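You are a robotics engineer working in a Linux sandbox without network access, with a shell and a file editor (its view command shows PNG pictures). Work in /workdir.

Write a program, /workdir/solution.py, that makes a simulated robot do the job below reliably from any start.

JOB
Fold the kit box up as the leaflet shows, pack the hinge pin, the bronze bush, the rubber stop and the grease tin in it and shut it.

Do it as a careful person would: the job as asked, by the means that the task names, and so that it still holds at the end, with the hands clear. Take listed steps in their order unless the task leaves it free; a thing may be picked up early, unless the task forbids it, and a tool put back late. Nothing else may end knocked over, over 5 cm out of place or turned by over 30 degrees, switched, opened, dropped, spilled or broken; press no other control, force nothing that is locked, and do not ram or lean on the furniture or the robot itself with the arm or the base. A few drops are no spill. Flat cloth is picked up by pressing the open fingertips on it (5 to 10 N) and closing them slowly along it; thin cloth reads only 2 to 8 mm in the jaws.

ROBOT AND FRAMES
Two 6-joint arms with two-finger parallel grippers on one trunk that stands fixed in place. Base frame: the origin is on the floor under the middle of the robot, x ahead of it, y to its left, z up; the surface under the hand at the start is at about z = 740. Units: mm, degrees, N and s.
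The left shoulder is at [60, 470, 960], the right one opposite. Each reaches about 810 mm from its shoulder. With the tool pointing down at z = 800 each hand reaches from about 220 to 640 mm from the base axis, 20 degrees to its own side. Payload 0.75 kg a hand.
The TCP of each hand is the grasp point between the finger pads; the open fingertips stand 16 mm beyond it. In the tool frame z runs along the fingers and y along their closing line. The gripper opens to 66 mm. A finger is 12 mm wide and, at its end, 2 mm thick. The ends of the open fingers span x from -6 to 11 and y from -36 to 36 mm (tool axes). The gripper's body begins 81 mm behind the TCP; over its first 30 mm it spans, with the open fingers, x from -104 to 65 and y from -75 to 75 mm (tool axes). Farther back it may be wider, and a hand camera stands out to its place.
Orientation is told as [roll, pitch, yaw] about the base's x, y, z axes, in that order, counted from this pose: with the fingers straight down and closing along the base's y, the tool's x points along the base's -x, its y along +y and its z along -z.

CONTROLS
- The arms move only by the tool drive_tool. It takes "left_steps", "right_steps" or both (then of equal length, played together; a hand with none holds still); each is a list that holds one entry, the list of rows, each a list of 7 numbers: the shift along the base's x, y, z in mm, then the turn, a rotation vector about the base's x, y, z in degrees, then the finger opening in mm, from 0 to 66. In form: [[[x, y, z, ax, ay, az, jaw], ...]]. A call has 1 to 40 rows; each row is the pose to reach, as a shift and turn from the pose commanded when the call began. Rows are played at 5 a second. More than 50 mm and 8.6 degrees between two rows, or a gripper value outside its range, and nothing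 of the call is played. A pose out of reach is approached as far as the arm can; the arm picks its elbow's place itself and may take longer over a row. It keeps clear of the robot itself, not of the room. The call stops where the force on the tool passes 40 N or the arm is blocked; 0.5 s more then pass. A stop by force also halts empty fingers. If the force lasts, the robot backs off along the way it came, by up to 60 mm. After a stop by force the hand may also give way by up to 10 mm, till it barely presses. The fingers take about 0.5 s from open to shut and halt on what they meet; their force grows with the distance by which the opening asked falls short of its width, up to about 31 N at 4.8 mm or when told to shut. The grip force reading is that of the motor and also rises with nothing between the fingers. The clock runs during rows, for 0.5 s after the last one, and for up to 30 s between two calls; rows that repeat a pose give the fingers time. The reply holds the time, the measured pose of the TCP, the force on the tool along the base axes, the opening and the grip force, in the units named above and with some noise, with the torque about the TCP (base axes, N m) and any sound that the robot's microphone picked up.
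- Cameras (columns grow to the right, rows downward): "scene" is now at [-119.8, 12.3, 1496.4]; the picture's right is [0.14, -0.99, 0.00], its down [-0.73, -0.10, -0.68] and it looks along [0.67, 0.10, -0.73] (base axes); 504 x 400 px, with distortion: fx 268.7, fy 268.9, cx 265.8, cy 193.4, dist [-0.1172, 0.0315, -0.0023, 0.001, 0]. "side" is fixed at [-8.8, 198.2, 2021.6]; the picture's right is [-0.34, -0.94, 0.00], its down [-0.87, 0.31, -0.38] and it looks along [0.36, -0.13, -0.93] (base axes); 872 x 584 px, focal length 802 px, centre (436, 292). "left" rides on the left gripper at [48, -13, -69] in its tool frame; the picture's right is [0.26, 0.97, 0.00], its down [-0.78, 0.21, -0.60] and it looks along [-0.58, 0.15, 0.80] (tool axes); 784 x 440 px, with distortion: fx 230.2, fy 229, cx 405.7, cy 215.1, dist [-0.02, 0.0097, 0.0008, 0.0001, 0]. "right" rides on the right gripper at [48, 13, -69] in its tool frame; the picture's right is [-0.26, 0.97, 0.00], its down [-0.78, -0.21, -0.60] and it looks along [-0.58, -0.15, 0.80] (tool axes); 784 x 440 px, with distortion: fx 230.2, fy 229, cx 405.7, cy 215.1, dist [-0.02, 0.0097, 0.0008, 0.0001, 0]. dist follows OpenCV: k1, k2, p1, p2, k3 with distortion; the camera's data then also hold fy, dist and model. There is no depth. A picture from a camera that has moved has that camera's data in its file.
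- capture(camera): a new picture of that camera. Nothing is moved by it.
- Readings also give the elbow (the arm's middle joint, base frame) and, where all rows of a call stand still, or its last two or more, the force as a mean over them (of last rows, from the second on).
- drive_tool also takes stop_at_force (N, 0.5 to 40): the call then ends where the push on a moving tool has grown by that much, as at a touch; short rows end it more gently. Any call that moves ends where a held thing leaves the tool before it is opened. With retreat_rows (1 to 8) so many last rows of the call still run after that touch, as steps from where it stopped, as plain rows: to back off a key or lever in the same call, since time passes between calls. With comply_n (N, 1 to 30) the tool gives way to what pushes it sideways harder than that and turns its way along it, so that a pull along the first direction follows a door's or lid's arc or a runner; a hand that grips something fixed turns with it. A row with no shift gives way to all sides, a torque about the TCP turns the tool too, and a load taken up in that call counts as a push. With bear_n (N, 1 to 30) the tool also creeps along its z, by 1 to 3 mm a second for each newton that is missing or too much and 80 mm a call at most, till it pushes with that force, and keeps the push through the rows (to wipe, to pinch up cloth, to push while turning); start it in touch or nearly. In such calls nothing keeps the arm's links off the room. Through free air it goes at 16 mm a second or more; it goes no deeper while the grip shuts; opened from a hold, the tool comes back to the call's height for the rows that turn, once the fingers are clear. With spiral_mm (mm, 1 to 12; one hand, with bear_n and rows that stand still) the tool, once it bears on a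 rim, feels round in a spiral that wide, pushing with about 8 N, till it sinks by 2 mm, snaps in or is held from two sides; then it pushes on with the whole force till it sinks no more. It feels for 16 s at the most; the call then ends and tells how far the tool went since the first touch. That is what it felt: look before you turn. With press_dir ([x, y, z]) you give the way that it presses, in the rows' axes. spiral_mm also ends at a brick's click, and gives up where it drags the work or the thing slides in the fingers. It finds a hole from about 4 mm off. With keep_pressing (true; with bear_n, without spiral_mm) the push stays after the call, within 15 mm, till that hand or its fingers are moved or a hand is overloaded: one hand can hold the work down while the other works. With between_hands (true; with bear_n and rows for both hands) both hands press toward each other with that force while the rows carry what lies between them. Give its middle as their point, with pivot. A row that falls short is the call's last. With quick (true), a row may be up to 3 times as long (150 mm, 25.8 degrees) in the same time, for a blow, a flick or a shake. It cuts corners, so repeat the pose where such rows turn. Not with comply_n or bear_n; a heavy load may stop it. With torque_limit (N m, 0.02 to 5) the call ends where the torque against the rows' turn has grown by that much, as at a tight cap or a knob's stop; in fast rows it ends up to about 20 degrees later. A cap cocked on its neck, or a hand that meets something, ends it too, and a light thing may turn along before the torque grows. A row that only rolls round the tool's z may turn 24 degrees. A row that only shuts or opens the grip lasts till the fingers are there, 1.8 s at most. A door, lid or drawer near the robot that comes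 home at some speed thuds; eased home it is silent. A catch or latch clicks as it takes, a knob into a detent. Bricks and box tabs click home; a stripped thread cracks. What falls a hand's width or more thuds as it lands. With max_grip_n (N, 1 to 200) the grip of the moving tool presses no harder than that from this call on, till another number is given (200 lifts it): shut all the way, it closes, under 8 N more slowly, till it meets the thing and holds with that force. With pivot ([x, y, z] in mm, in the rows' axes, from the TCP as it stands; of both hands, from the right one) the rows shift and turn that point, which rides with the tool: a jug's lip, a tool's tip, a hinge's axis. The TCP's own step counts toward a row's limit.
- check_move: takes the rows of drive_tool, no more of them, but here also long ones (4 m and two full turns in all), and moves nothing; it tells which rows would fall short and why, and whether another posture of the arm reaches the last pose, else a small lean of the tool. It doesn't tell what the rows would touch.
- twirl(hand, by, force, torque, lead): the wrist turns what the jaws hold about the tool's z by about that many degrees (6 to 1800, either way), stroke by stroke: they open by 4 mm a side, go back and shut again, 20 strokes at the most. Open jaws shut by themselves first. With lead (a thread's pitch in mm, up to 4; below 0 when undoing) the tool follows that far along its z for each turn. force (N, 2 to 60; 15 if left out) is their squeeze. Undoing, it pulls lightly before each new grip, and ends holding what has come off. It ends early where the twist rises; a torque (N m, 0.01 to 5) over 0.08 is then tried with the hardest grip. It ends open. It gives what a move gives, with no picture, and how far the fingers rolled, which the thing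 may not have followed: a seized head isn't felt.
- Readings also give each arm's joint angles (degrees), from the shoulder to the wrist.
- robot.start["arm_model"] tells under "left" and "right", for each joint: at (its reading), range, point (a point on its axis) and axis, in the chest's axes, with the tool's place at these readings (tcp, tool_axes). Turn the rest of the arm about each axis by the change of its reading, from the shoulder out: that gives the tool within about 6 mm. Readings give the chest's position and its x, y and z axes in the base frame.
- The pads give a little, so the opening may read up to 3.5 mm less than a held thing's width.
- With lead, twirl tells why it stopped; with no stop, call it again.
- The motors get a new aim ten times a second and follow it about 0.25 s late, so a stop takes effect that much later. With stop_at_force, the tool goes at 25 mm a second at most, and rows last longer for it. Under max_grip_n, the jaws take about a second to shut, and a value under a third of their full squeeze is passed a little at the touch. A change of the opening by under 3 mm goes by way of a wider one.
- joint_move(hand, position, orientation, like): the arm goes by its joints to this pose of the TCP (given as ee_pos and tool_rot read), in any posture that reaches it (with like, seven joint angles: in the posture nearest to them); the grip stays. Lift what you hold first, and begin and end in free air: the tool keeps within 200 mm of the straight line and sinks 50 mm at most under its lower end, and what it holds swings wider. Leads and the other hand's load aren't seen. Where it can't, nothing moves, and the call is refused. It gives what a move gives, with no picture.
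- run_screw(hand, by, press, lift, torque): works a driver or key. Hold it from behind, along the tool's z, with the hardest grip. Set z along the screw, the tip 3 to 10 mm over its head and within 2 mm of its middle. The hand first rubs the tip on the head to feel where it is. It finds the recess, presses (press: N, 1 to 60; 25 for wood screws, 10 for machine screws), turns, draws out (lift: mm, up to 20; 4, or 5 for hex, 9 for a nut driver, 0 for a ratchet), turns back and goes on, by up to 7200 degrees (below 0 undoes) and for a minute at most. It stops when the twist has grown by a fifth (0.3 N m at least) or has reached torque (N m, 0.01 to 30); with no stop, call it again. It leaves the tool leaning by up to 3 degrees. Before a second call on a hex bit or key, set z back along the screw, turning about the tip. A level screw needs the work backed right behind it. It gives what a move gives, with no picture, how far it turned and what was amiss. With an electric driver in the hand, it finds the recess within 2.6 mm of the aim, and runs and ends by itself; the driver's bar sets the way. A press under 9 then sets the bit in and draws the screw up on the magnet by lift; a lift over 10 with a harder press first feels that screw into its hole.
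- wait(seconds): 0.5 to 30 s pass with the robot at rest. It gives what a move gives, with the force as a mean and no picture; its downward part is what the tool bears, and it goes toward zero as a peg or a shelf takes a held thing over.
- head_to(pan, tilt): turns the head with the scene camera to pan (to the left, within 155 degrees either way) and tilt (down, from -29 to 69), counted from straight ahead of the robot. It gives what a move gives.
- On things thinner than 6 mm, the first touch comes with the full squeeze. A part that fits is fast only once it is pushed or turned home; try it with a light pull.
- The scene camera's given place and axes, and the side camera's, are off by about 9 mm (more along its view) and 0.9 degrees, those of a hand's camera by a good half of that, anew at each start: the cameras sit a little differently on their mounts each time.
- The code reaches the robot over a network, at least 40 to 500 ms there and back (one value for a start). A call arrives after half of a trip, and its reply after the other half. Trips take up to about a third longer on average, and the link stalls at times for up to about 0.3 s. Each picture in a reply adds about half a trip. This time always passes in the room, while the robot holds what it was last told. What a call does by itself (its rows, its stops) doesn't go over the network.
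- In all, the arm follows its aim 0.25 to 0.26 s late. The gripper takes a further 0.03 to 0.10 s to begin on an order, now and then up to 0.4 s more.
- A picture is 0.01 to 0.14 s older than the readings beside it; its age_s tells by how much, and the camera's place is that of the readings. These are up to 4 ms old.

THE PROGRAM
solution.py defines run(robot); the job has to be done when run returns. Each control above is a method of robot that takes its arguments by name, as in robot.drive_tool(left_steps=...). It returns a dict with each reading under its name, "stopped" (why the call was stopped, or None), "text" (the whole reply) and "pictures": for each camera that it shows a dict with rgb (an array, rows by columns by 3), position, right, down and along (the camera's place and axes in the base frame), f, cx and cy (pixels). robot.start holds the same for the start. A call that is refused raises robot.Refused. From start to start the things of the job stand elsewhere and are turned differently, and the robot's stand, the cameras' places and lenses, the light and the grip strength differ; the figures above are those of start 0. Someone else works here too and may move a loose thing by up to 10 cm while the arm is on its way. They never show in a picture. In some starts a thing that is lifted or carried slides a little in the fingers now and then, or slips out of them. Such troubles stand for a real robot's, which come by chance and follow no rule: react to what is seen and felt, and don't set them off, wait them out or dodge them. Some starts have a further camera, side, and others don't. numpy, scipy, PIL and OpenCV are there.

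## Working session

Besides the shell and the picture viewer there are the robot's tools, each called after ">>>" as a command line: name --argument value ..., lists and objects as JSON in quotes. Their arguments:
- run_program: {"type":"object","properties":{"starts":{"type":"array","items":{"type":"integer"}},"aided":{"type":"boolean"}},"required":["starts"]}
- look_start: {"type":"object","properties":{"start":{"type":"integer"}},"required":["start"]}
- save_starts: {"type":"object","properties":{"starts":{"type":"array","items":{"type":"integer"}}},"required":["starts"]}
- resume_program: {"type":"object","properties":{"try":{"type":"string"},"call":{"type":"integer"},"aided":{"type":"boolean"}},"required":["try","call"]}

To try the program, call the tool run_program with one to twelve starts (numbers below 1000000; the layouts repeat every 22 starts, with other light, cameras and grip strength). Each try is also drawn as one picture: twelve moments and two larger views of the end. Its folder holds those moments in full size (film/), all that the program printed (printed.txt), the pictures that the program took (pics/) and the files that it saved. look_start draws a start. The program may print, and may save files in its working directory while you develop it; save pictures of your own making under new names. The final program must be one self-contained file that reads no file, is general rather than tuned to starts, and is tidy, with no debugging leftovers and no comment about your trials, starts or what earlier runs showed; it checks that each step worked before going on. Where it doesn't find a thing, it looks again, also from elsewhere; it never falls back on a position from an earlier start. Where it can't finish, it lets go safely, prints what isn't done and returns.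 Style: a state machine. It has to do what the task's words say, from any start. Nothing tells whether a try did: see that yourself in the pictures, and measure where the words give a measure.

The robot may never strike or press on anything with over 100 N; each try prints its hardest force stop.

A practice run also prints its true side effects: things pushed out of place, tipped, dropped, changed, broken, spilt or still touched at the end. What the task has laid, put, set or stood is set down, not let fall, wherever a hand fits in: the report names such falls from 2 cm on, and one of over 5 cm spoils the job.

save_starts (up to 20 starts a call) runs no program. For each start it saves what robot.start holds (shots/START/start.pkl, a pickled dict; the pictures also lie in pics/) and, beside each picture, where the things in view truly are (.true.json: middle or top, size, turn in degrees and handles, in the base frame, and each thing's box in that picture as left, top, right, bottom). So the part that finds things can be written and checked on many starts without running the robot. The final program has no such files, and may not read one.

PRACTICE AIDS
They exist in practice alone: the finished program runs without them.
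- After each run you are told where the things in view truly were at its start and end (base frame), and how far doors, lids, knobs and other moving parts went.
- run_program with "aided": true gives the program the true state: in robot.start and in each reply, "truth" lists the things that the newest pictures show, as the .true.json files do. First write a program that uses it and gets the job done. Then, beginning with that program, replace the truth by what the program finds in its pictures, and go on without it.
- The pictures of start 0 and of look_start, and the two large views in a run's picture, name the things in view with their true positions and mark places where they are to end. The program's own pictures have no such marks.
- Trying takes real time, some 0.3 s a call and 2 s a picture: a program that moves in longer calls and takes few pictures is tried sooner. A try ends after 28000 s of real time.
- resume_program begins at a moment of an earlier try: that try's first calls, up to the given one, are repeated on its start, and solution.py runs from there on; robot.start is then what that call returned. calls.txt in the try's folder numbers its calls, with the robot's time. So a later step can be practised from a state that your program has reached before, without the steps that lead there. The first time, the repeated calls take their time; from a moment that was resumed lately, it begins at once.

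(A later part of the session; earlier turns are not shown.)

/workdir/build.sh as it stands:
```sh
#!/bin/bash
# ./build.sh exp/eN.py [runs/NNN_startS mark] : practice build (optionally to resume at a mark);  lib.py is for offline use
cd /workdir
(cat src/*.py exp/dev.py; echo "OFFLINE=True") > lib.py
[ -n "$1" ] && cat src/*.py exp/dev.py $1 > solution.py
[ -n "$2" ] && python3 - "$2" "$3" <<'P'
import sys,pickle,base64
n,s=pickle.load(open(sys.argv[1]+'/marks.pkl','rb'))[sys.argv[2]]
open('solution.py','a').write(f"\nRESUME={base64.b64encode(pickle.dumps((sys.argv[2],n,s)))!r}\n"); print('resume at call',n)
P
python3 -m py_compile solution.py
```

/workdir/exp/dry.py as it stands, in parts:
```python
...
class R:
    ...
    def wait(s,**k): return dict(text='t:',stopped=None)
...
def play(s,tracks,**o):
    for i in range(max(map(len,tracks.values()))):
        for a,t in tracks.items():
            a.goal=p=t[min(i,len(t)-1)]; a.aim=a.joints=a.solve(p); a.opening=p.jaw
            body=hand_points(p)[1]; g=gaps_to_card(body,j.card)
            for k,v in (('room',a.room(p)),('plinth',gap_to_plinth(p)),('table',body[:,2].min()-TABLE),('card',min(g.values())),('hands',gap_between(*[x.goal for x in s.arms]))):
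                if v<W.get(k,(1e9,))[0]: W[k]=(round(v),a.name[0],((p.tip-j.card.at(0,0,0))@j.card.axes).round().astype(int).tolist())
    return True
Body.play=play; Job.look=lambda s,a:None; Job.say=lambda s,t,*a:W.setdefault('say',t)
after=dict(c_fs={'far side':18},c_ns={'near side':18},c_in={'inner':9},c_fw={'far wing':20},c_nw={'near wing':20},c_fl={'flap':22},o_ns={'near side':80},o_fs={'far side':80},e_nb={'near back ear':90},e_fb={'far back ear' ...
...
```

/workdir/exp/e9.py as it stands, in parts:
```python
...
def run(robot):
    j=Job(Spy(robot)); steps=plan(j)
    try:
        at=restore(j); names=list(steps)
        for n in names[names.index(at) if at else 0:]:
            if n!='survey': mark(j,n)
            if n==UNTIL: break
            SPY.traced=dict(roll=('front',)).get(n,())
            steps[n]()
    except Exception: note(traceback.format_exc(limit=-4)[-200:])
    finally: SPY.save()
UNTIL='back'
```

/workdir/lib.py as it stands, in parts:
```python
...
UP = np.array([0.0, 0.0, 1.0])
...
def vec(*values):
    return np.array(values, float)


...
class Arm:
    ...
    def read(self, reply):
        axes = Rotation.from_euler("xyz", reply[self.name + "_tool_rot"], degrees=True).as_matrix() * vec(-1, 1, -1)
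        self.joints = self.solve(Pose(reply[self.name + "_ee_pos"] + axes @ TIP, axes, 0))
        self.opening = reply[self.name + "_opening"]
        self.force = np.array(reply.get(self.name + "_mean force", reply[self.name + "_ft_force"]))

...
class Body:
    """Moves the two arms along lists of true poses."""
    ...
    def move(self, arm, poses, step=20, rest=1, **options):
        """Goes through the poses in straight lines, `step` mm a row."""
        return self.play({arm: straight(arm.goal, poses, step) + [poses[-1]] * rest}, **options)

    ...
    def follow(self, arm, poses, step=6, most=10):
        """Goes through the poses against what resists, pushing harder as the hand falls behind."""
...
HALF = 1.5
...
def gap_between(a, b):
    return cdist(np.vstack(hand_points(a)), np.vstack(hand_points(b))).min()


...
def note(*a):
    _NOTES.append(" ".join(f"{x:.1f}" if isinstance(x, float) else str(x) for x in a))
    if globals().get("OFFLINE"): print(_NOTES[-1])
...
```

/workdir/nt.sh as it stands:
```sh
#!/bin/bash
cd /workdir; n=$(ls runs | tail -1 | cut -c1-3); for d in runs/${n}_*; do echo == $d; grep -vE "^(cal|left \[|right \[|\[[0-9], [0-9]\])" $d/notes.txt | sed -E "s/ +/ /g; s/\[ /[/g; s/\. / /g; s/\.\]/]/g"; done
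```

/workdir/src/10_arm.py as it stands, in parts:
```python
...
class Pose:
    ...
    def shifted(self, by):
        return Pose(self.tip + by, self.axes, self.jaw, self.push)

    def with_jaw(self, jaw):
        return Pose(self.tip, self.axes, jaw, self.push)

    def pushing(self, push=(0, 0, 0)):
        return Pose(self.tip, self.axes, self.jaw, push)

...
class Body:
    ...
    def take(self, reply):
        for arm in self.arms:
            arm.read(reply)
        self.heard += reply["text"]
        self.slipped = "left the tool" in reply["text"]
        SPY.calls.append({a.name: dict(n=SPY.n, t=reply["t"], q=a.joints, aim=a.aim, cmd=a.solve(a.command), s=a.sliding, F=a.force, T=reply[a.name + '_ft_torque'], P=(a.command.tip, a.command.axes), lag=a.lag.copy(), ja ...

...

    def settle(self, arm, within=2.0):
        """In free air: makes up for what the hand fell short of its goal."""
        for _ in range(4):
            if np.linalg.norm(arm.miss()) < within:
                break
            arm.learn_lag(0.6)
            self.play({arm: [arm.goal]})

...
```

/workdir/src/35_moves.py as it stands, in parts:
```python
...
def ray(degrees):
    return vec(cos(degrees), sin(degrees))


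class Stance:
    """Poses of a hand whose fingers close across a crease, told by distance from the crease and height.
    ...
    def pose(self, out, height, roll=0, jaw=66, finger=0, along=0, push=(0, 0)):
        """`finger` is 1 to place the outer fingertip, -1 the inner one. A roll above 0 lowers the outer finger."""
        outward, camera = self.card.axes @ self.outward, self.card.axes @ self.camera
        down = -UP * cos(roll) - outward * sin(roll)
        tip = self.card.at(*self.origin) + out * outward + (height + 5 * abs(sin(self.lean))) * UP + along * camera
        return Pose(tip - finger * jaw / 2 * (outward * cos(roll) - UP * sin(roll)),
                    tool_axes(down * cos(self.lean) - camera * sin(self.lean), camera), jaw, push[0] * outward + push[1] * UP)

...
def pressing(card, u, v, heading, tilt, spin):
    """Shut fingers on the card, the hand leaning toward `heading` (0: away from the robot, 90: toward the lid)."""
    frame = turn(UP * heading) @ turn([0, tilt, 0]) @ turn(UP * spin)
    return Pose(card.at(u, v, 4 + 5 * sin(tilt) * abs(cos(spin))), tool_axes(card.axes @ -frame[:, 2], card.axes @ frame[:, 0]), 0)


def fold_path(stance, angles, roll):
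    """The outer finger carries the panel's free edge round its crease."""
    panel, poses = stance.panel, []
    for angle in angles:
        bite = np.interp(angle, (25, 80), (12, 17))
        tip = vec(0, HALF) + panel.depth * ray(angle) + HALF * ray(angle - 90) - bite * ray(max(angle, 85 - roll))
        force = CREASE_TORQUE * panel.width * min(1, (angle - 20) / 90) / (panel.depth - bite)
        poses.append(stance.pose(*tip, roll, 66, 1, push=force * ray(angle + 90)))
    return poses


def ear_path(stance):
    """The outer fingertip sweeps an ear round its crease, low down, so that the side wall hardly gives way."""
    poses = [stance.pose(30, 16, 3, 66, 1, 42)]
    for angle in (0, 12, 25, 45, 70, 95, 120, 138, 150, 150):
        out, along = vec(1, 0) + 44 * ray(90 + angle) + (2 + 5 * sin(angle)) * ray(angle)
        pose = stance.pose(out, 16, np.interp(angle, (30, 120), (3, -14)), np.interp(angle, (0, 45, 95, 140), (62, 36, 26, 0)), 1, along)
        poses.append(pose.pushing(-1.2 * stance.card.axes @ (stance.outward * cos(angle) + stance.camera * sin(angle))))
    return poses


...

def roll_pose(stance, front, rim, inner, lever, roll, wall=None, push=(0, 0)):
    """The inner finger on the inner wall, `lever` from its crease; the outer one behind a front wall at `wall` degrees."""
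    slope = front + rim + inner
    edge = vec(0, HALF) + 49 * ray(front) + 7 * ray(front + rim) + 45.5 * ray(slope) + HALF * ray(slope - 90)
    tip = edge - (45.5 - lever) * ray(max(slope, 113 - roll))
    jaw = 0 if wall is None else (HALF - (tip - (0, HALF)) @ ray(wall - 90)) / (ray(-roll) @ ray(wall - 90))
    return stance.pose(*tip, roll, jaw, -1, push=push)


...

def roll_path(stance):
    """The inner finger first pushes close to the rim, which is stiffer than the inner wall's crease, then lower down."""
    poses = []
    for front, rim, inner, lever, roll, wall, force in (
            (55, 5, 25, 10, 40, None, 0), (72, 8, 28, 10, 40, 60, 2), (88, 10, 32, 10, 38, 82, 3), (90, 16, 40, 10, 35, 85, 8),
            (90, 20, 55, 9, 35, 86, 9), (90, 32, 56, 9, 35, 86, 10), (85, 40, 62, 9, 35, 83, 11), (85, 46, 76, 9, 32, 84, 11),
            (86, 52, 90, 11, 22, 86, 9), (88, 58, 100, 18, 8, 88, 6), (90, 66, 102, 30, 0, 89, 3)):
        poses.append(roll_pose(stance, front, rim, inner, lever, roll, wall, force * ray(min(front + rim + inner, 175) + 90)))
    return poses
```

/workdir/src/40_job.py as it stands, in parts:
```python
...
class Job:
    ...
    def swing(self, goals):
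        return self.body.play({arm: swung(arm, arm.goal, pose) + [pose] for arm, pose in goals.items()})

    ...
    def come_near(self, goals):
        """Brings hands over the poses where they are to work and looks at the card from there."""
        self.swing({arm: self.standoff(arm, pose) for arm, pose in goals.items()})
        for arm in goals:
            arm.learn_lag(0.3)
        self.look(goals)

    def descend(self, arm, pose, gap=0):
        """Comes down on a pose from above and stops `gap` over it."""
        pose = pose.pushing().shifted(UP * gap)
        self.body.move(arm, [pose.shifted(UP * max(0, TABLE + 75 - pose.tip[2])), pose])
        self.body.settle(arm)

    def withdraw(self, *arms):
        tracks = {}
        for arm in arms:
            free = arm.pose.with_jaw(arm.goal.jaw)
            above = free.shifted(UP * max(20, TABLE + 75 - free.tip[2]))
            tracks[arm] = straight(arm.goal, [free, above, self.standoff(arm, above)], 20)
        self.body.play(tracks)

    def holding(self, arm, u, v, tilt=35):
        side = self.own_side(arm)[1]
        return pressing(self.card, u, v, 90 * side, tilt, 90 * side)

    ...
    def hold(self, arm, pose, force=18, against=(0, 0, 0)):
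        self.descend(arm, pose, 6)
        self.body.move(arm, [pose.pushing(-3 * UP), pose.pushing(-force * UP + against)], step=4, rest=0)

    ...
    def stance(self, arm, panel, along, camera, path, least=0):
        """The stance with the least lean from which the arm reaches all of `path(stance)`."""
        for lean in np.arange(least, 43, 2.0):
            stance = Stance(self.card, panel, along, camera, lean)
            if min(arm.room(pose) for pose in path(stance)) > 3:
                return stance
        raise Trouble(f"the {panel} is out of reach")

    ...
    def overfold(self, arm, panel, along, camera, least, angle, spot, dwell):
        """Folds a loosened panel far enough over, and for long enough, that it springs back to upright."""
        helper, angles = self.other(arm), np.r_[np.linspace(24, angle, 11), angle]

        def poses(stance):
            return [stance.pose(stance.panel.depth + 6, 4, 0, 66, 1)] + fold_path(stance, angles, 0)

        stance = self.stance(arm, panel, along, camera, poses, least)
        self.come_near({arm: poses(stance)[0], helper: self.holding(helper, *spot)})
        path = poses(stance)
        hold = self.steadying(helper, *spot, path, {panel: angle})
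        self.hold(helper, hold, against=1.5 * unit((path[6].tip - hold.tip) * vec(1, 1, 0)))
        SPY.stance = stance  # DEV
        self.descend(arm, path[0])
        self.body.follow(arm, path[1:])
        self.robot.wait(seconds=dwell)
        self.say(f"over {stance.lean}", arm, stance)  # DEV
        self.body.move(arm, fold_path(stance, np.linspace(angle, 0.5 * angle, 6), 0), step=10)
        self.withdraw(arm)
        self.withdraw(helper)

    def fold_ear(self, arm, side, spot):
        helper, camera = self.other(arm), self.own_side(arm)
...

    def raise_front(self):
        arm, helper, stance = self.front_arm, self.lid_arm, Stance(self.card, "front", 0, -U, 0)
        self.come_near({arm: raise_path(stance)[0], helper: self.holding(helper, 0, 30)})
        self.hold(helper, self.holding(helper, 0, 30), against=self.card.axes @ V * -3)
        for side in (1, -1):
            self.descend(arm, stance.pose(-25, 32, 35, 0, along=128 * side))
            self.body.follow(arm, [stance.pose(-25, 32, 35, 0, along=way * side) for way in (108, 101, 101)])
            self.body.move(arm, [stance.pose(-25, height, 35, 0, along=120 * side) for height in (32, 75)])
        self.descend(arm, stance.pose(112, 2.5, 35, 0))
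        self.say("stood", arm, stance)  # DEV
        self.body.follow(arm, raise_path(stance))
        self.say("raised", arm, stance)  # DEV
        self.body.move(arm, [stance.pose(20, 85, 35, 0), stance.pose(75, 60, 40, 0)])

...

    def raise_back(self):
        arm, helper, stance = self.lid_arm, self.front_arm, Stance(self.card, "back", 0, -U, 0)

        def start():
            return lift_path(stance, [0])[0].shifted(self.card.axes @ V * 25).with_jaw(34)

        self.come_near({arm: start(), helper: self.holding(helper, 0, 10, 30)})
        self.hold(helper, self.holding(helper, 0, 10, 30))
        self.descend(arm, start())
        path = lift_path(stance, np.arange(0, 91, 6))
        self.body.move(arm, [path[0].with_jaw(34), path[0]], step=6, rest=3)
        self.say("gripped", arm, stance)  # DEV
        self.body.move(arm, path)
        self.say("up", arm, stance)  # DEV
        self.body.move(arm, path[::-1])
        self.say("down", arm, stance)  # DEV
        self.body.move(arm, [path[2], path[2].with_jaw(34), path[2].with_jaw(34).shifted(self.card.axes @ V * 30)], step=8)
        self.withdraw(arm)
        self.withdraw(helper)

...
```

```bash
cd /workdir && ./nt.sh
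```

```text
== runs/031_start10
== roll @352 t=0 #352 box 422,-36,1 fbe=82 ffe=82 fs=82 front=43 inner=28 nbe=82 nfe=83 ns=84 rim=3
  [36 57 -2] j0 m[-2 3 1] p[0 0 0] #357 box 422,-36,1 front=54
  [27 54 0] j20 m[0 -3 -2] p[-0 2 -0] #358 box 422,-36,1 ffe=87 front=77 nfe=87
  [9 55 1] j18 m[1 -1 0] p[-1 2 -2] #359 box 422,-36,1 ffe=91 front=91 inner=31 nfe=91 rim=6
  [4 53 1] j18 m[1 -2 1] p[-1 4 -6] #360 box 422,-36,1 ffe=103 fs=80 front=92 inner=42 nfe=107 ns=82 rim=11
  [4 51 0] j19 m[0 -1 -1] p[-1 1 -8] #361 box 422,-36,1 inner=47
  [5 46 0] j22 m[0 -0 -0] p[-1 -1 -10] #362 box 422,-36,1 inner=59 nfe=105 rim=17
  [5 46 1] j21 m[1 -3 -1] p[-1 -1 -11] #363 box 422,-36,1 ffe=92 inner=65 nfe=93
  [6 44 0] j20 m[0 -1 -1] p[-1 -1 -11] #364 box 422,-36,1 ffe=90 front=89 inner=85 nfe=90
  [4 47 0] j18 m[0 -1 -5] p[-1 -1 -10] #365 box 422,-36,1 ffe=92 front=91 inner=88 nfe=93
  [1 48 -2] j18 m[-2 -2 -12] p[1 -0 -11] #366 box 422,-36,1 inner=94
 !call 367: stopped in row 3 (right hand): the force on the tool passed its limit at 40 N (the readings are from after the stop); the commanded pose is now the measured one
f reach' in r['text']): raise RuntimeError('stop')
 ^^^^^^^^^^^^^^^^^^^^^^^^^^
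RuntimeError: stop
```

```bash
cd /workdir
python3 - <<'P'
s=open('src/35_moves.py').read()
s=s.replace("bite = np.interp(angle, (25, 80), (12, 17))","bite = np.interp(angle, (25, 80, 110), (12, 15, 11))")
s=s.replace('''    poses = [stance.pose(30, 16, 3, 66, 1, 42)]
    for angle in (0, 12,''','''    poses = [stance.pose(42, 16, 3, 66, 1, 36)]
    for angle in (-15, 5,''').replace("138, 150, 150)","140, 155, 155)")
open('src/35_moves.py','w').write(s)
s=open('src/40_job.py').read()
s=s.replace("np.r_[np.linspace(24, angle, 11), angle]","np.r_[24:135:15, 140, angle, angle, angle]")
s=s.replace('''        self.body.follow(arm, path[1:])
        self.robot.wait(seconds=dwell)''','''        self.body.follow(arm, path[1:], most=20)
        self.robot.wait(seconds=dwell)''')
s=s.replace('''6), 0), step=10)
''','''6), 0), step=10)
        self.say("rest", arm, stance)  # DEV
        if "side" in panel:
            self.body.move(arm, [stance.pose(-15, 36, 0, 30, -1), stance.pose(8, 36, 0, 20, -1)], step=8)
''')
open('src/40_job.py','w').write(s)
s=open('exp/e9.py').read()
s=s.replace(",150,",",154,").replace("UNTIL='back'","UNTIL='roll'").replace("dict(roll=","dict(o_fs=('far side',),roll=")
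open('exp/e9.py','w').write(s)
P
./build.sh exp/e9.py runs/024_start10 o_ns && python3 exp/dry.py exp/e9.py o_ns o_fs e_nb e_fb | grep -v ^drag
```

```text
resume at call 185
o_ns over 20.0 room 14 plinth 46 table 54 card 43 hands 24
o_fs over 20.0 room 4 plinth 84 table 26 card 18 hands 26
e_nb ear 22.0 room 16 plinth 53 table 26 card 21 hands 30
e_fb ear 22.0 room 13 plinth 165 table 26 card 22 hands 23
```

>>> resume_program --try "024_start10" --call 185 --aided true

```text
start 10: the program ran to its end; ended at 634 s after 163 calls; force stops 0; side effects: kit box is still touched; picture: runs/032_start10/film.png
truly, at the start (base frame, mm): kit box middle [398.0, -78.0, 741.0], turned -6.0 degrees; hinge pin middle [347.0, -432.0, 750.0], turned -134.0 degrees; kit box inside top [398.0, -76.0, 743.0], turned -6.0 degrees; bronze bush middle [675.0, -194.0, 750.0], turned -173.0 degrees; rubber stop middle [344.0, 301.0, 750.0], turned -116.0 degrees; grease tin middle [472.0, 345.0, 750.0], turned 21.0 degrees; kit box left lid wing middle [314.0, 132.0, 741.0], turned to 0.0 degrees (shut 90.0, open 0.0); kit box lid middle [419.0, 118.0, 741.0], turned to 0.0 degrees (shut 90.0, open 0.0); kit box left back ear middle [293.0, 34.0, 741.0], turned to 0.0 degrees (shut 90.0, open 0.0); kit box back wall middle [409.0, 23.0, 741.0], turned to -0.0 degrees (shut 90.0, open 0.0); kit box lid flap middle [428.0, 209.0, 741.0], turned to 0.0 degrees (shut 90.0, open 0.0); kit box left front ear middle [272.0, -168.0, 741.0], turned to -0.0 degrees (shut 90.0, open 0.0); kit box front wall middle [388.0, -179.0, 741.0], turned to -0.0 degrees (shut 90.0, open 0.0); kit box wall top middle [385.0, -206.0, 741.0], turned to -0.0 degrees (shut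 90.0, open 0.0); kit box left side middle [283.0, -66.0, 741.0], turned to 0.0 degrees (shut 90.0, open 0.0); kit box inner wall middle [382.0, -234.0, 741.0], turned to -0.0 degrees (shut 90.0, open 0.0)
truly, at the end (base frame, mm): kit box middle [419.0, -33.0, 741.0], turned 0.0 degrees; hinge pin middle [347.0, -432.0, 750.0], turned -134.0 degrees; kit box inside top [419.0, -31.0, 743.0], turned 0.0 degrees; bronze bush middle [675.0, -194.0, 750.0], turned -173.0 degrees; rubber stop middle [343.0, 302.0, 750.0], turned -119.0 degrees; grease tin middle [472.0, 345.0, 750.0], turned 21.0 degrees; kit box inner wall middle [419.0, -156.0, 803.0], turned to 28.7 degrees (shut 90.0, open 0.0); kit box wall top middle [419.0, -148.0, 777.0], turned to 3.7 degrees (shut 90.0, open 0.0); kit box back wall middle [418.0, 69.0, 741.0], turned to 0.2 degrees (shut 90.0, open 0.0); kit box right back ear middle [484.0, 44.0, 768.0], turned to 84.5 degrees (shut 90.0, open 0.0); kit box left back ear middle [354.0, 42.0, 766.0], turned to 86.7 degrees (shut 90.0, open 0.0); kit box front wall middle [419.0, -127.0, 758.0], turned to 42.4 degrees (shut 90.0, open 0.0); kit box right side middle [512.0, -32.0, 766.0], turned to 86.1 degrees (shut 90.0, open 0.0); kit box left side middle [327.0, -33.0, 766.0], turned to 90.4 degrees (shut 90.0, open 0.0); kit box left front ear middle [357.0, -108.0, 766.0], turned to 87.0 degrees (shut 90.0, open 0.0); kit box right front ear middle [483.0, -108.0, 768.0], turned to 84.6 degrees (shut 90.0, open 0.0)
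truly, parts that move: kit box left lid wing turns from 90 (shut) to 0 (open) degrees: 0 at the start, 0 to 36.3 on the way, 36.2 at the end; kit box lid turns from 90 (shut) to 0 (open) degrees: 0 at the start, -0.1 to 0 on the way, -0.1 at the end; kit box left back ear turns from 90 (shut) to 0 (open) degrees: 0 at the start, -70.7 to 157.5 on the way, 86.7 at the end; kit box back wall turns from 90 (shut) to 0 (open) degrees: -0 at the start, -0 to 0.2 on the way, 0.2 at the end; kit box lid flap turns from 90 (shut) to 0 (open) degrees: 0 at the start, 0 to 21 on the way, 21 at the end; kit box left front ear turns from 90 (shut) to 0 (open) degrees: -0 at the start, -70.7 to 154.9 on the way, 87 at the end; kit box front wall turns from 90 (shut) to 0 (open) degrees: -0 at the start, -0.1 to 88.7 on the way, 42.4 at the end; kit box wall top turns from 90 (shut) to 0 (open) degrees: -0 at the start, -0 to 14.8 on the way, 3.7 at the end
```

```bash
cd /workdir && ./nt.sh
```

```text
== runs/032_start10
== o_ns @185 t=0 #185 box 418,-36,-1 fw=29 flap=21 inner=8 nw=36 rim=2
over 20.0 [-99 18 0] j66 m[0 0 2] #204 box 417,-34,-1 fs=15 nbe=-71 nfe=-71 ns=158
rest [-68 38 6] j66 m[-14 5 -3] #205 box 417,-34,-1 nbe=-40 nfe=-40 ns=98
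== o_fs @208 t=393.6 #208 box 417,-34,-1 fs=15 fw=29 inner=8 nfe=-40 ns=83 rim=2
  [47 5 1] j66 m[-2 1 3] p[-0 -0 0] #218 box 417,-34,-1 fs=17
  [41 18 1] j66 m[-3 1 1] p[-2 -1 3] #219 box 417,-34,-1 fs=34
  [32 29 1] j66 m[-2 1 -2] p[-3 -2 4] #220 box 417,-34,-1 fs=51
  [20 37 1] j66 m[-2 1 -4] p[-4 -1 3] #221 box 417,-34,-1 fs=67
  [0 36 -3] j66 m[5 -2 0] p[-5 -1 1] #222 box 417,-34,-1 fs=92
  [-10 34 -3] j66 m[6 -2 4] p[-4 -0 -1] #223 box 417,-34,-1 fs=108
  [-20 34 -2] j66 m[6 -2 3] p[-4 -1 -0] #224 box 417,-34,-1 fs=123
  [-25 32 -2] j66 m[2 -2 0] p[-3 -1 0] #225 box 417,-34,-1 fs=130
  [-28 30 -2] j66 m[-1 -2 -3] p[-2 -1 -0] #226 box 417,-34,-1 fs=134
  [-26 27 -0] j66 m[-8 -1 -6] p[-2 -1 -2] #227 box 417,-34,-1 fbe=-4 ffe=-4 fs=137
  [-28 25 -0] j66 m[-6 -0 -5] p[-2 -2 -4] #228 box 417,-34,-1 fbe=-10 ffe=-10 fs=140
  [-29 24 -0] j66 m[-5 0 -3] p[-3 -2 -5] #229 box 417,-34,-1 fbe=-16 ffe=-16 fs=142
over 20.0 [-95 23 0] j66 m[-5 0 -3] #230 box 417,-34,-1 fbe=-27 ffe=-28 fs=146
rest [-67 35 -9] j66 m[12 -10 -0] #231 box 417,-34,-1 fbe=-13 ffe=-13 fs=93
== e_nb @234 t=443.2 #234 box 417,-35,-1 fbe=-13 ffe=-13 fs=73 nbe=-40 ns=83 nw=36 rim=2
ear 22.0 [-19 14 -38] j0 m[2 0 2] #250 box 417,-35,-1 nbe=157 ns=85
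== e_fb @253 t=477.6 #253 box 417,-35,-1 ffe=-13 fs=73 inner=8 nbe=87 nfe=-40 nw=36 rim=2
ear 22.0 [-19 16 -37] j0 m[-2 -1 -0] #270 box 417,-35,-1 fbe=155 fs=82
== e_nf @273 t=511.0 #273 box 417,-35,-1 fbe=85 ffe=-12 fw=29 inner=8 nfe=-39 ns=84 rim=2
ear 22.0 [-21 16 -38] j0 m[0 0 0] #292 box 416,-34,-1 fs=80 nfe=155
== e_ff @295 t=547.5 #295 box 417,-34,-1 fbe=85 fs=80 inner=8 nbe=87 nfe=86 ns=84 rim=2
ear 22.0 [-19 16 -37] j0 m[-2 1 -0] #316 box 417,-34,-1 ffe=155
== up @319 t=584.0 #319 box 417,-34,-1 fbe=85 ffe=84 fs=78 inner=8 nbe=87 nfe=86 rim=2
stood [111 2 2] j0 m[2 -1 0] #339 box 417,-34,-1 fs=88 ns=92
raised [-26 79 3] j0 m[3 -3 1] #347 box 419,-33,0 ffe=90 front=89 inner=42 nfe=90 rim=9
== roll @348 t=633.7 #348 box 419,-33,0 fbe=84 ffe=85 fs=86 front=42 inner=29 nbe=87 nfe=87 ns=90 rim=4
```

```bash
cd /workdir && sed -i "s/UNTIL='roll'/UNTIL='back'/; s/o_fs=('far side',),//" exp/e9.py && ./build.sh exp/e9.py runs/032_start10 roll
```

```text
resume at call 348
```

>>> resume_program --try "032_start10" --call 348 --aided true

```text
start 10: the program ran to its end; ended at 668 s after 21 calls; force stops 0; side effects: none; picture: runs/033_start10/film.png
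truly, at the start (base frame, mm): kit box middle [398.0, -78.0, 741.0], turned -6.0 degrees; hinge pin middle [347.0, -432.0, 750.0], turned -134.0 degrees; kit box inside top [398.0, -76.0, 743.0], turned -6.0 degrees; bronze bush middle [675.0, -194.0, 750.0], turned -173.0 degrees; rubber stop middle [344.0, 301.0, 750.0], turned -116.0 degrees; grease tin middle [472.0, 345.0, 750.0], turned 21.0 degrees; kit box left lid wing middle [314.0, 132.0, 741.0], turned to 0.0 degrees (shut 90.0, open 0.0); kit box lid middle [419.0, 118.0, 741.0], turned to 0.0 degrees (shut 90.0, open 0.0); kit box left back ear middle [293.0, 34.0, 741.0], turned to 0.0 degrees (shut 90.0, open 0.0); kit box back wall middle [409.0, 23.0, 741.0], turned to -0.0 degrees (shut 90.0, open 0.0); kit box lid flap middle [428.0, 209.0, 741.0], turned to 0.0 degrees (shut 90.0, open 0.0); kit box left front ear middle [272.0, -168.0, 741.0], turned to -0.0 degrees (shut 90.0, open 0.0); kit box front wall middle [388.0, -179.0, 741.0], turned to -0.0 degrees (shut 90.0, open 0.0); kit box wall top middle [385.0, -206.0, 741.0], turned to -0.0 degrees (shut 90.0, open 0.0); kit box left side middle [283.0, -66.0, 741.0], turned to 0.0 degrees (shut 90.0, open 0.0); kit box inner wall middle [382.0, -234.0, 741.0], turned to -0.0 degrees (shut 90.0, open 0.0)
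truly, at the end (base frame, mm): kit box middle [419.0, -33.0, 741.0], turned 0.0 degrees; hinge pin middle [347.0, -432.0, 750.0], turned -134.0 degrees; kit box inside top [419.0, -31.0, 743.0], turned 0.0 degrees; bronze bush middle [675.0, -194.0, 750.0], turned -173.0 degrees; rubber stop middle [343.0, 302.0, 750.0], turned -119.0 degrees; grease tin middle [472.0, 345.0, 750.0], turned 21.0 degrees; kit box inner wall middle [419.0, -120.0, 799.0], turned to 74.2 degrees (shut 90.0, open 0.0); kit box wall top middle [419.0, -141.0, 784.0], turned to 23.5 degrees (shut 90.0, open 0.0); kit box front wall middle [419.0, -125.0, 761.0], turned to 52.1 degrees (shut 90.0, open 0.0); kit box right back ear middle [484.0, 43.0, 767.0], turned to 84.5 degrees (shut 90.0, open 0.0); kit box back wall middle [418.0, 68.0, 742.0], turned to 0.1 degrees (shut 90.0, open 0.0); kit box left back ear middle [355.0, 42.0, 766.0], turned to 86.7 degrees (shut 90.0, open 0.0); kit box right front ear middle [483.0, -108.0, 767.0], turned to 85.4 degrees (shut 90.0, open 0.0); kit box left front ear middle [357.0, -108.0, 766.0], turned to 87.6 degrees (shut 90.0, open 0.0); kit box right side middle [511.0, -32.0, 766.0], turned to 87.5 degrees (shut 90.0, open 0.0); kit box lid middle [418.0, 164.0, 742.0], turned to -0.2 degrees (shut 90.0, open 0.0)
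truly, parts that move: kit box left lid wing turns from 90 (shut) to 0 (open) degrees: 0 at the start, 0 to 36.3 on the way, 36.2 at the end; kit box lid turns from 90 (shut) to 0 (open) degrees: 0 at the start, -0.2 to 0 on the way, -0.2 at the end; kit box left back ear turns from 90 (shut) to 0 (open) degrees: 0 at the start, -70.7 to 157.5 on the way, 86.7 at the end; kit box back wall turns from 90 (shut) to 0 (open) degrees: -0 at the start, -0 to 0.2 on the way, 0.1 at the end; kit box lid flap turns from 90 (shut) to 0 (open) degrees: 0 at the start, 0 to 21 on the way, 21 at the end; kit box left front ear turns from 90 (shut) to 0 (open) degrees: -0 at the start, -70.7 to 154.9 on the way, 87.6 at the end; kit box front wall turns from 90 (shut) to 0 (open) degrees: -0 at the start, -0.1 to 90.6 on the way, 52.1 at the end; kit box wall top turns from 90 (shut) to 0 (open) degrees: -0 at the start, -0 to 50.7 on the way, 23.5 at the end
```

```bash
cd /workdir && ./nt.sh
```

```text
== runs/033_start10
== roll @348 t=0 #348 box 419,-33,0 fbe=84 ffe=85 fs=86 front=42 inner=29 nbe=87 nfe=87 ns=90 rim=4
  [35 57 -0] j0 m[-0 1 0] p[0 0 0] #353 box 419,-33,0 front=55
  [27 54 2] j21 m[2 -3 -2] p[0 3 -1] #354 box 419,-33,0 ffe=88 front=76 nfe=89
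  [7 55 2] j18 m[2 -2 0] p[1 3 -3] #355 box 419,-33,0 ffe=90 front=90 inner=33 rim=6
  [4 53 2] j18 m[2 -2 0] p[1 4 -8] #356 box 419,-33,0 inner=45 rim=12
  [4 51 2] j19 m[2 -1 -1] p[1 2 -9] #357 box 419,-33,0 inner=52 rim=14
  [4 44 1] j22 m[1 -1 1] p[1 1 -12] #358 box 419,-33,0 inner=69 rim=18
  [4 45 1] j21 m[1 -3 0] p[1 0 -12] #359 box 419,-33,0 inner=74
  [8 41 1] j19 m[2 1 2] p[0 -1 -10] #360 box 419,-33,0 front=86 inner=105
  [5 43 1] j16 m[1 0 -1] p[0 -1 -7] #361 box 419,-33,0 inner=110
  [3 39 -1] j16 m[-1 -1 -3] p[1 -1 -5] #362 box 419,-33,0 front=90 inner=124
  [2 34 -4] j18 m[-4 -1 -10] p[1 -1 -4] #363 box 419,-33,0 inner=128 rim=21
squeezed [-13 33 -4] j14 m[-4 1 -9] #364 box 419,-33,0 rim=29
later [-13 33 -4] j14 m[-4 1 -9] #365 box 419,-33,0 rim=37
later [-13 33 -4] j14 m[-4 1 -9] #366 box 419,-33,0 fs=88 inner=124 rim=51
== back @369 t=668.2 #369 box 419,-33,0 fbe=84 ffe=85 fs=88 front=52 inner=74 nbe=87 nfe=88 rim=24
```

```bash
cd /workdir && python3 - <<'P'
s=open('src/35_moves.py').read()
a=s.index("def roll_pose")
s=s[:a]+'''def roll_path(stance):
    """The inner finger carries the front wall up and rolls the inner wall over; the outer one backs the front wall."""
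    poses = [stance.pose(112, 2.5, 35, 0), stance.pose(99, 3, 35, 0)]
    for front, curl, roll, wall in ((0, 28, 35, None), (3, 52, 35, None), (18, 64, 35, None), (42, 64, 35, None),
                                    (62, 60, 35, 40), (77, 57, 35, 65), (88, 56, 35, 84), (89, 72, 35, 87), (89, 90, 35, 88),
                                    (89, 108, 28, 88), (89, 126, 16, 88), (89, 142, 5, 89), (90, 150, 0, 89)):
        slope = front + curl
        edge = vec(0, HALF) + 49 * ray(front) + 7 * ray(front + 16) + 45.5 * ray(slope) + HALF * ray(slope - 90)
        tip = edge - 13 * ray(max(slope, 113 - roll))
        jaw = 0 if wall is None else (HALF - (tip - (0, HALF)) @ ray(wall - 90)) / (ray(-roll) @ ray(wall - 90))
        push = np.interp(slope, (150, 180), (-1.2, 0)), np.interp(slope, (50, 120, 165), (2, 0, -4))
        poses.append(stance.pose(*tip, roll, jaw, -1, push=push))
    return poses
'''
open('src/35_moves.py','w').write(s)
s=open('src/40_job.py').read()
a=s.index("    def raise_front"); b=s.index("    def raise_back")
s=s[:a]+'''    def stand_sides(self):
        arm, helper, stance = self.front_arm, self.lid_arm, Stance(self.card, "front", 0, -U, 0)
        self.come_near({arm: roll_path(stance)[0], helper: self.holding(helper, 0, 30)})
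        self.hold(helper, self.holding(helper, 0, 30), against=self.card.axes @ V * -3)
        for side in (1, -1):
            self.descend(arm, stance.pose(-25, 32, 35, 0, along=128 * side))
            self.body.follow(arm, [stance.pose(-25, 32, 35, 0, along=way * side) for way in (108, 101, 101)])
            self.body.move(arm, [stance.pose(-25, height, 35, 0, along=120 * side) for height in (32, 75)])

    def roll_front(self):
        arm, helper, stance = self.front_arm, self.lid_arm, Stance(self.card, "front", -45, -U, 0)
        self.look([arm])
        SPY.stance = stance  # DEV
        path = roll_path(stance)
        if self.card["front"] > 20:
            path = path[5:]
        else:
            self.descend(arm, path[0])
        self.body.follow(arm, path[1:])
        self.body.move(arm, [stance.pose(-3.5, 22, 0, 0, push=(0, -6))], rest=3)
        for _ in range(6): self.body.wait(3); self.say("later", arm, stance)  # DEV

    def press_rim(self):
        arm, helper, stance = self.front_arm, self.lid_arm, Stance(self.card, "front", -45, -U, 25)
        self.withdraw(helper)
        self.body.move(arm, [stance.pose(-3.5, 20, 0, 0, push=(0, -6))], rest=3, max_grip_n=10)
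        self.say("leant", arm, stance)  # DEV
        top = self.holding(helper, 45, -72, 25).shifted(UP * 50)
        note(gap_between(top, arm.goal))  # DEV
        self.descend(helper, top, 12)
        for force in (3, 8, 13, 18, 23, 28):
            self.body.move(helper, [top.pushing(-force * UP)], step=4, rest=4)
            self.say(f"press {force} {helper.force}", helper, stance)  # DEV
        self.withdraw(helper)
        self.body.move(arm, [arm.goal.with_jaw(30)], rest=2, max_grip_n=200)
        self.withdraw(arm)

'''+s[b:]
s=s.replace("self.robot.wait(seconds=dwell)","self.body.wait(dwell)")
open('src/40_job.py','w').write(s)
s=open('src/10_arm.py').read()
s=s.replace('''    def settle(self''','''    def wait(self, seconds):
        self.take(self.robot.wait(seconds=seconds))

    def settle(self''')
open('src/10_arm.py','w').write(s)
s=open('exp/e9.py').read()
s=s.replace("raise_front","stand_sides").replace("     back=","     rim=lambda:j.press_rim(),\n     back=").replace("roll=('front',)","")
open('exp/e9.py','w').write(s)
P
./build.sh exp/e9.py runs/032_start10 roll
```

```text
resume at call 348
```

>>> resume_program --try "032_start10" --call 348 --aided true

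```text
start 10: the program ran to its end; ended at 683 s after 23 calls; force stops 0; side effects: kit box front is still touched; kit box inner is still touched; picture: runs/034_start10/film.png
truly, at the start (base frame, mm): kit box middle [398.0, -78.0, 741.0], turned -6.0 degrees; hinge pin middle [347.0, -432.0, 750.0], turned -134.0 degrees; kit box inside top [398.0, -76.0, 743.0], turned -6.0 degrees; bronze bush middle [675.0, -194.0, 750.0], turned -173.0 degrees; rubber stop middle [344.0, 301.0, 750.0], turned -116.0 degrees; grease tin middle [472.0, 345.0, 750.0], turned 21.0 degrees; kit box left lid wing middle [314.0, 132.0, 741.0], turned to 0.0 degrees (shut 90.0, open 0.0); kit box lid middle [419.0, 118.0, 741.0], turned to 0.0 degrees (shut 90.0, open 0.0); kit box left back ear middle [293.0, 34.0, 741.0], turned to 0.0 degrees (shut 90.0, open 0.0); kit box back wall middle [409.0, 23.0, 741.0], turned to -0.0 degrees (shut 90.0, open 0.0); kit box lid flap middle [428.0, 209.0, 741.0], turned to 0.0 degrees (shut 90.0, open 0.0); kit box left front ear middle [272.0, -168.0, 741.0], turned to -0.0 degrees (shut 90.0, open 0.0); kit box front wall middle [388.0, -179.0, 741.0], turned to -0.0 degrees (shut 90.0, open 0.0); kit box wall top middle [385.0, -206.0, 741.0], turned to -0.0 degrees (shut 90.0, open 0.0); kit box left side middle [283.0, -66.0, 741.0], turned to 0.0 degrees (shut 90.0, open 0.0); kit box inner wall middle [382.0, -234.0, 741.0], turned to -0.0 degrees (shut 90.0, open 0.0)
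truly, at the end (base frame, mm): kit box middle [420.0, -30.0, 741.0], turned 0.0 degrees; hinge pin middle [347.0, -432.0, 750.0], turned -134.0 degrees; kit box inside top [420.0, -29.0, 743.0], turned 0.0 degrees; bronze bush middle [675.0, -194.0, 750.0], turned -173.0 degrees; rubber stop middle [343.0, 304.0, 750.0], turned -118.0 degrees; grease tin middle [472.0, 345.0, 750.0], turned 21.0 degrees; kit box left front ear middle [358.0, -104.0, 766.0], turned to 90.0 degrees (shut 90.0, open 0.0); kit box wall top middle [420.0, -105.0, 794.0], turned to 26.0 degrees (shut 90.0, open 0.0); kit box inner wall middle [420.0, -95.0, 774.0], turned to 132.9 degrees (shut 90.0, open 0.0); kit box front wall middle [420.0, -107.0, 766.0], turned to 90.5 degrees (shut 90.0, open 0.0); kit box left side middle [328.0, -31.0, 766.0], turned to 90.1 degrees (shut 90.0, open 0.0); kit box right front ear middle [483.0, -103.0, 766.0], turned to 89.9 degrees (shut 90.0, open 0.0); kit box right side middle [512.0, -30.0, 766.0], turned to 89.4 degrees (shut 90.0, open 0.0); kit box left back ear middle [355.0, 44.0, 766.0], turned to 86.6 degrees (shut 90.0, open 0.0); kit box right back ear middle [484.0, 46.0, 766.0], turned to 84.4 degrees (shut 90.0, open 0.0); kit box back wall middle [419.0, 71.0, 742.0], turned to 0.0 degrees (shut 90.0, open 0.0)
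truly, parts that move: kit box left lid wing turns from 90 (shut) to 0 (open) degrees: 0 at the start, 0 to 0 on the way, 0 at the end; kit box lid turns from 90 (shut) to 0 (open) degrees: 0 at the start, 0 to 0 on the way, 0 at the end; kit box left back ear turns from 90 (shut) to 0 (open) degrees: 0 at the start, 0 to 86.7 on the way, 86.6 at the end; kit box back wall turns from 90 (shut) to 0 (open) degrees: -0 at the start, -0 to 0.2 on the way, 0 at the end; kit box lid flap turns from 90 (shut) to 0 (open) degrees: 0 at the start, 0 to 0 on the way, 0 at the end; kit box left front ear turns from 90 (shut) to 0 (open) degrees: -0 at the start, -0 to 90.1 on the way, 90 at the end; kit box front wall turns from 90 (shut) to 0 (open) degrees: -0 at the start, -0 to 90.5 on the way, 90.5 at the end; kit box wall top turns from 90 (shut) to 0 (open) degrees: -0 at the start, -0 to 26 on the way, 26 at the end
```

```bash
cd /workdir && ./nt.sh
```

```text
== runs/034_start10
== roll @348 t=0 #348 box 419,-33,0 fbe=84 ffe=85 fs=86 front=42 inner=29 nbe=87 nfe=87 ns=90 rim=4
 !call 358: stopped in row 2 (right hand): the held thing left the tool; the commanded pose is now the measured one
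 !call 360: stopped in row 1 (right hand): the held thing left the tool; the commanded pose is now the measured one
later [-15 37 -3] j14 m[-3 -4 -14] #363 box 420,-30,0 ffe=90 front=90 inner=129 nfe=90 rim=24
later [-14 36 -3] j14 m[-3 -4 -14] #364 box 420,-30,0 
later [-14 36 -3] j13 m[-3 -4 -14] #365 box 420,-30,0 fs=88 inner=131
later [-14 36 -3] j13 m[-3 -4 -14] #366 box 420,-30,0 
later [-14 36 -3] j13 m[-3 -4 -14] #367 box 420,-30,0 
later [-13 36 -3] j12 m[-3 -4 -14] #368 box 420,-30,0 inner=133
== rim @368 t=675.6 #368 box 420,-30,0 fbe=84 ffe=90 fs=89 front=90 inner=133 nbe=87 nfe=90 ns=90 rim=25
leant [-13 35 -3] j12 m[-3 -4 -15] #370 box 420,-30,0 
8.2
 !call 371: left hand out of reach, approached as far as the arm can: row 7 (row 7: joint 2 at its end (1 is at the shoulder); short by 12.0 mm and 1.0 degrees)
f reach' in r['text']): raise RuntimeError('stop')
 ^^^^^^^^^^^^^^^^^^^^^^^^^^
RuntimeError: stop
```

```bash
cd /workdir && python3 - <<'P'
s=open('src/35_moves.py').read()
s=s.replace("(89, 142, 5, 89), (90, 150, 0, 89)):","(89, 142, 5, 89)):")
s=s.replace('''        poses.append(stance.pose(*tip, roll, jaw, -1, push=push))
    return poses
''','''        poses.append(stance.pose(*tip, roll, jaw, -1, push=push))
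    return poses + [stance.pose(2, height, 0, jaw, 1, push=(0, -3)) for height, jaw in ((27, 31), (19, 36), (12, 35), (7, 24))]
''')
open('src/35_moves.py','w').write(s)
s=open('src/40_job.py').read()
s=s.replace('''[stance.pose(-3.5, 22, 0, 0, push=(0, -6))], rest=3)
        for _ in range(6)''','''[stance.pose(-3.5, 6, 0, 0, push=(0, -6))], rest=3)
        for _ in range(4)''').replace('"front", -45, -U, 0)','"front", 0, -U, 0)')
open('src/40_job.py','w').write(s)
s=open('exp/e9.py').read()
s=s.replace("dict().get","dict(roll=('front',)).get").replace("UNTIL='back'","UNTIL='rim'")
open('exp/e9.py','w').write(s)
P
./build.sh exp/e9.py runs/032_start10 roll
```

```text
resume at call 348
```

>>> resume_program --try "032_start10" --call 348 --aided true

```text
start 10: the program ran to its end; ended at 671 s after 19 calls; force stops 0; side effects: kit box is still touched; kit box front is still touched; kit box inner is still touched; picture: runs/035_start10/film.png
truly, at the start (base frame, mm): kit box middle [398.0, -78.0, 741.0], turned -6.0 degrees; hinge pin middle [347.0, -432.0, 750.0], turned -134.0 degrees; kit box inside top [398.0, -76.0, 743.0], turned -6.0 degrees; bronze bush middle [675.0, -194.0, 750.0], turned -173.0 degrees; rubber stop middle [344.0, 301.0, 750.0], turned -116.0 degrees; grease tin middle [472.0, 345.0, 750.0], turned 21.0 degrees; kit box left lid wing middle [314.0, 132.0, 741.0], turned to 0.0 degrees (shut 90.0, open 0.0); kit box lid middle [419.0, 118.0, 741.0], turned to 0.0 degrees (shut 90.0, open 0.0); kit box left back ear middle [293.0, 34.0, 741.0], turned to 0.0 degrees (shut 90.0, open 0.0); kit box back wall middle [409.0, 23.0, 741.0], turned to -0.0 degrees (shut 90.0, open 0.0); kit box lid flap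 middle [428.0, 209.0, 741.0], turned to 0.0 degrees (shut 90.0, open 0.0); kit box left front ear middle [272.0, -168.0, 741.0], turned to -0.0 degrees (shut 90.0, open 0.0); kit box front wall middle [388.0, -179.0, 741.0], turned to -0.0 degrees (shut 90.0, open 0.0); kit box wall top middle [385.0, -206.0, 741.0], turned to -0.0 degrees (shut 90.0, open 0.0); kit box left side middle [283.0, -66.0, 741.0], turned to 0.0 degrees (shut 90.0, open 0.0); kit box inner wall middle [382.0, -234.0, 741.0], turned to -0.0 degrees (shut 90.0, open 0.0)
truly, at the end (base frame, mm): kit box middle [413.0, -37.0, 741.0], turned 0.0 degrees; hinge pin middle [347.0, -432.0, 750.0], turned -134.0 degrees; kit box inside top [413.0, -36.0, 743.0], turned 0.0 degrees; bronze bush middle [675.0, -194.0, 750.0], turned -173.0 degrees; rubber stop middle [343.0, 302.0, 750.0], turned -119.0 degrees; grease tin middle [472.0, 345.0, 750.0], turned 21.0 degrees; kit box front wall middle [413.0, -114.0, 766.0], turned to 90.4 degrees (shut 90.0, open 0.0); kit box inner wall middle [413.0, -101.0, 776.0], turned to 138.3 degrees (shut 90.0, open 0.0); kit box wall top middle [413.0, -113.0, 794.0], turned to 13.2 degrees (shut 90.0, open 0.0); kit box right front ear middle [475.0, -111.0, 766.0], turned to 89.8 degrees (shut 90.0, open 0.0); kit box back wall middle [414.0, 64.0, 742.0], turned to 0.2 degrees (shut 90.0, open 0.0); kit box left front ear middle [351.0, -110.0, 766.0], turned to 89.9 degrees (shut 90.0, open 0.0); kit box right back ear middle [478.0, 38.0, 766.0], turned to 84.5 degrees (shut 90.0, open 0.0); kit box left back ear middle [350.0, 38.0, 766.0], turned to 86.7 degrees (shut 90.0, open 0.0); kit box right side middle [505.0, -38.0, 766.0], turned to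 89.7 degrees (shut 90.0, open 0.0); kit box left side middle [322.0, -37.0, 766.0], turned to 90.2 degrees (shut 90.0, open 0.0)
truly, parts that move: kit box left lid wing turns from 90 (shut) to 0 (open) degrees: 0 at the start, 0 to 0 on the way, 0 at the end; kit box lid turns from 90 (shut) to 0 (open) degrees: 0 at the start, 0 to 0 on the way, 0 at the end; kit box left back ear turns from 90 (shut) to 0 (open) degrees: 0 at the start, 0 to 86.7 on the way, 86.7 at the end; kit box back wall turns from 90 (shut) to 0 (open) degrees: -0 at the start, -0 to 0.2 on the way, 0.2 at the end; kit box lid flap turns from 90 (shut) to 0 (open) degrees: 0 at the start, 0 to 0 on the way, 0 at the end; kit box left front ear turns from 90 (shut) to 0 (open) degrees: -0 at the start, -0 to 90.1 on the way, 89.9 at the end; kit box front wall turns from 90 (shut) to 0 (open) degrees: -0 at the start, -0 to 90.6 on the way, 90.4 at the end; kit box wall top turns from 90 (shut) to 0 (open) degrees: -0 at the start, -0 to 16.3 on the way, 13.2 at the end
```

```bash
cd /workdir && ./nt.sh | tail -n +7
```

```text
  [3 35 -2] j49 m[-2 -1 -2] p[-0 -1 -2] #355 box 419,-33,0 front=88 inner=69 rim=16
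  [3 33 -2] j40 m[-2 0 -3] p[-1 -1 -2] #356 box 419,-33,0 front=90 inner=84 rim=14
  [4 31 0] j32 m[-0 1 0] p[-0 -1 -4] #357 box 419,-33,0 front=87 inner=109
  [3 30 1] j28 m[1 -1 1] p[-0 -0 -4] #358 box 419,-33,0 front=90 inner=123 rim=12
  [3 28 2] j31 m[2 1 -1] p[-0 -1 -3] #359 box 419,-33,0 inner=125
  [3 18 -0] j37 m[-0 1 1] p[1 0 -4] #360 box 419,-33,0 rim=8
  [3 14 -2] j36 m[-2 0 -2] p[0 0 -3] #361 box 419,-33,0 inner=128
  [3 5 -1] j30 m[-1 -1 2] p[0 0 -4] #362 box 418,-34,0 inner=135
later [-19 1 3] j25 m[3 -3 5] #364 box 414,-37,0 fs=89 rim=15
later [-18 1 3] j25 m[3 -2 5] #365 box 414,-37,0 inner=137
later [-18 1 4] j25 m[4 -2 5] #366 box 414,-37,0 rim=14
later [-18 1 4] j25 m[4 -2 5] #367 box 413,-37,0 
== rim @367 t=670.7 #367 box 413,-37,0 fbe=84 ffe=90 fs=90 front=90 inner=138 nbe=87 nfe=90 ns=90 rim=13
```

```bash
cd /workdir && python3 - <<'P'
s=open('src/35_moves.py').read()
s=s.replace(''' + [stance.pose(2, height, 0, jaw, 1, push=(0, -3)) for height, jaw in ((27, 31), (19, 36), (12, 35), (7, 24))]''','')
s=s.replace("(89, 142, 5, 89)):","(89, 142, 0, 89)):")
open('src/35_moves.py','w').write(s)
s=open('src/40_job.py').read()
a=s.index("        self.body.move(arm, [stance.pose(-3.5, 6"); b=s.index("    def raise_back")
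s=s[:a]+'''        self.body.move(arm, [stance.pose(-8, 30, 0, 0, push=(0, -5))], rest=5, max_grip_n=7)
        self.say("held", arm, stance)  # DEV

    def press_rim(self):
        arm, helper, stance = self.front_arm, self.lid_arm, Stance(self.card, "front", 45, -U, 0)
        self.withdraw(helper)
        top = pressing(self.card, -60, -72, 160, 35, 90).shifted(UP * 54)
        self.swing({helper: top.shifted(UP * 45)})
        self.descend(helper, top, 8)
        for force, pull in ((3, 0), (12, 3), (20, 7), (26, 10), (28, 10), (30, 7), (32, 5), (34, 3)):
            self.body.play({helper: [top.pushing(self.card.axes @ vec(0, pull, -force))] * 6})
            self.say(f"press {force} {helper.force.round()} {arm.opening}", helper, stance)  # DEV
        self.body.move(arm, [stance.pose(-3.5, 24, 0, 0, push=(0, -5))], rest=5, max_grip_n=200)
        self.say("squeezed", arm, stance)  # DEV
        self.withdraw(helper)
        self.body.move(arm, [arm.goal.with_jaw(30)], rest=2)
        self.withdraw(arm)

'''+s[b:]
s=s.replace('''"front", 0, -U, 0)
        self.look''','''"front", 45, -U, 0)
        self.look''')
open('src/40_job.py','w').write(s)
s=open('exp/e9.py').read()
s=s.replace("dict(roll=('front',)).get","dict().get").replace("UNTIL='rim'","UNTIL='back'")
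open('exp/e9.py','w').write(s)
s=open('exp/dry.py').read()
s=s.replace("Body.play=play;","Body.play=play; Body.wait=lambda s,t:None;")
open('exp/dry.py','w').write(s)
P
./build.sh exp/e9.py runs/032_start10 roll;  python3 exp/dry.py exp/e9.py up roll rim | grep -v ^drag
```

```text
resume at call 348
up  room 14 plinth 47 table 40 card 13 hands 85
roll held room 18 plinth 220 table 39 card 63 hands 16
rim press 3 [-0.  0. -0.] 0.0 room 13 plinth 43 table 40 card 17 hands 18
```

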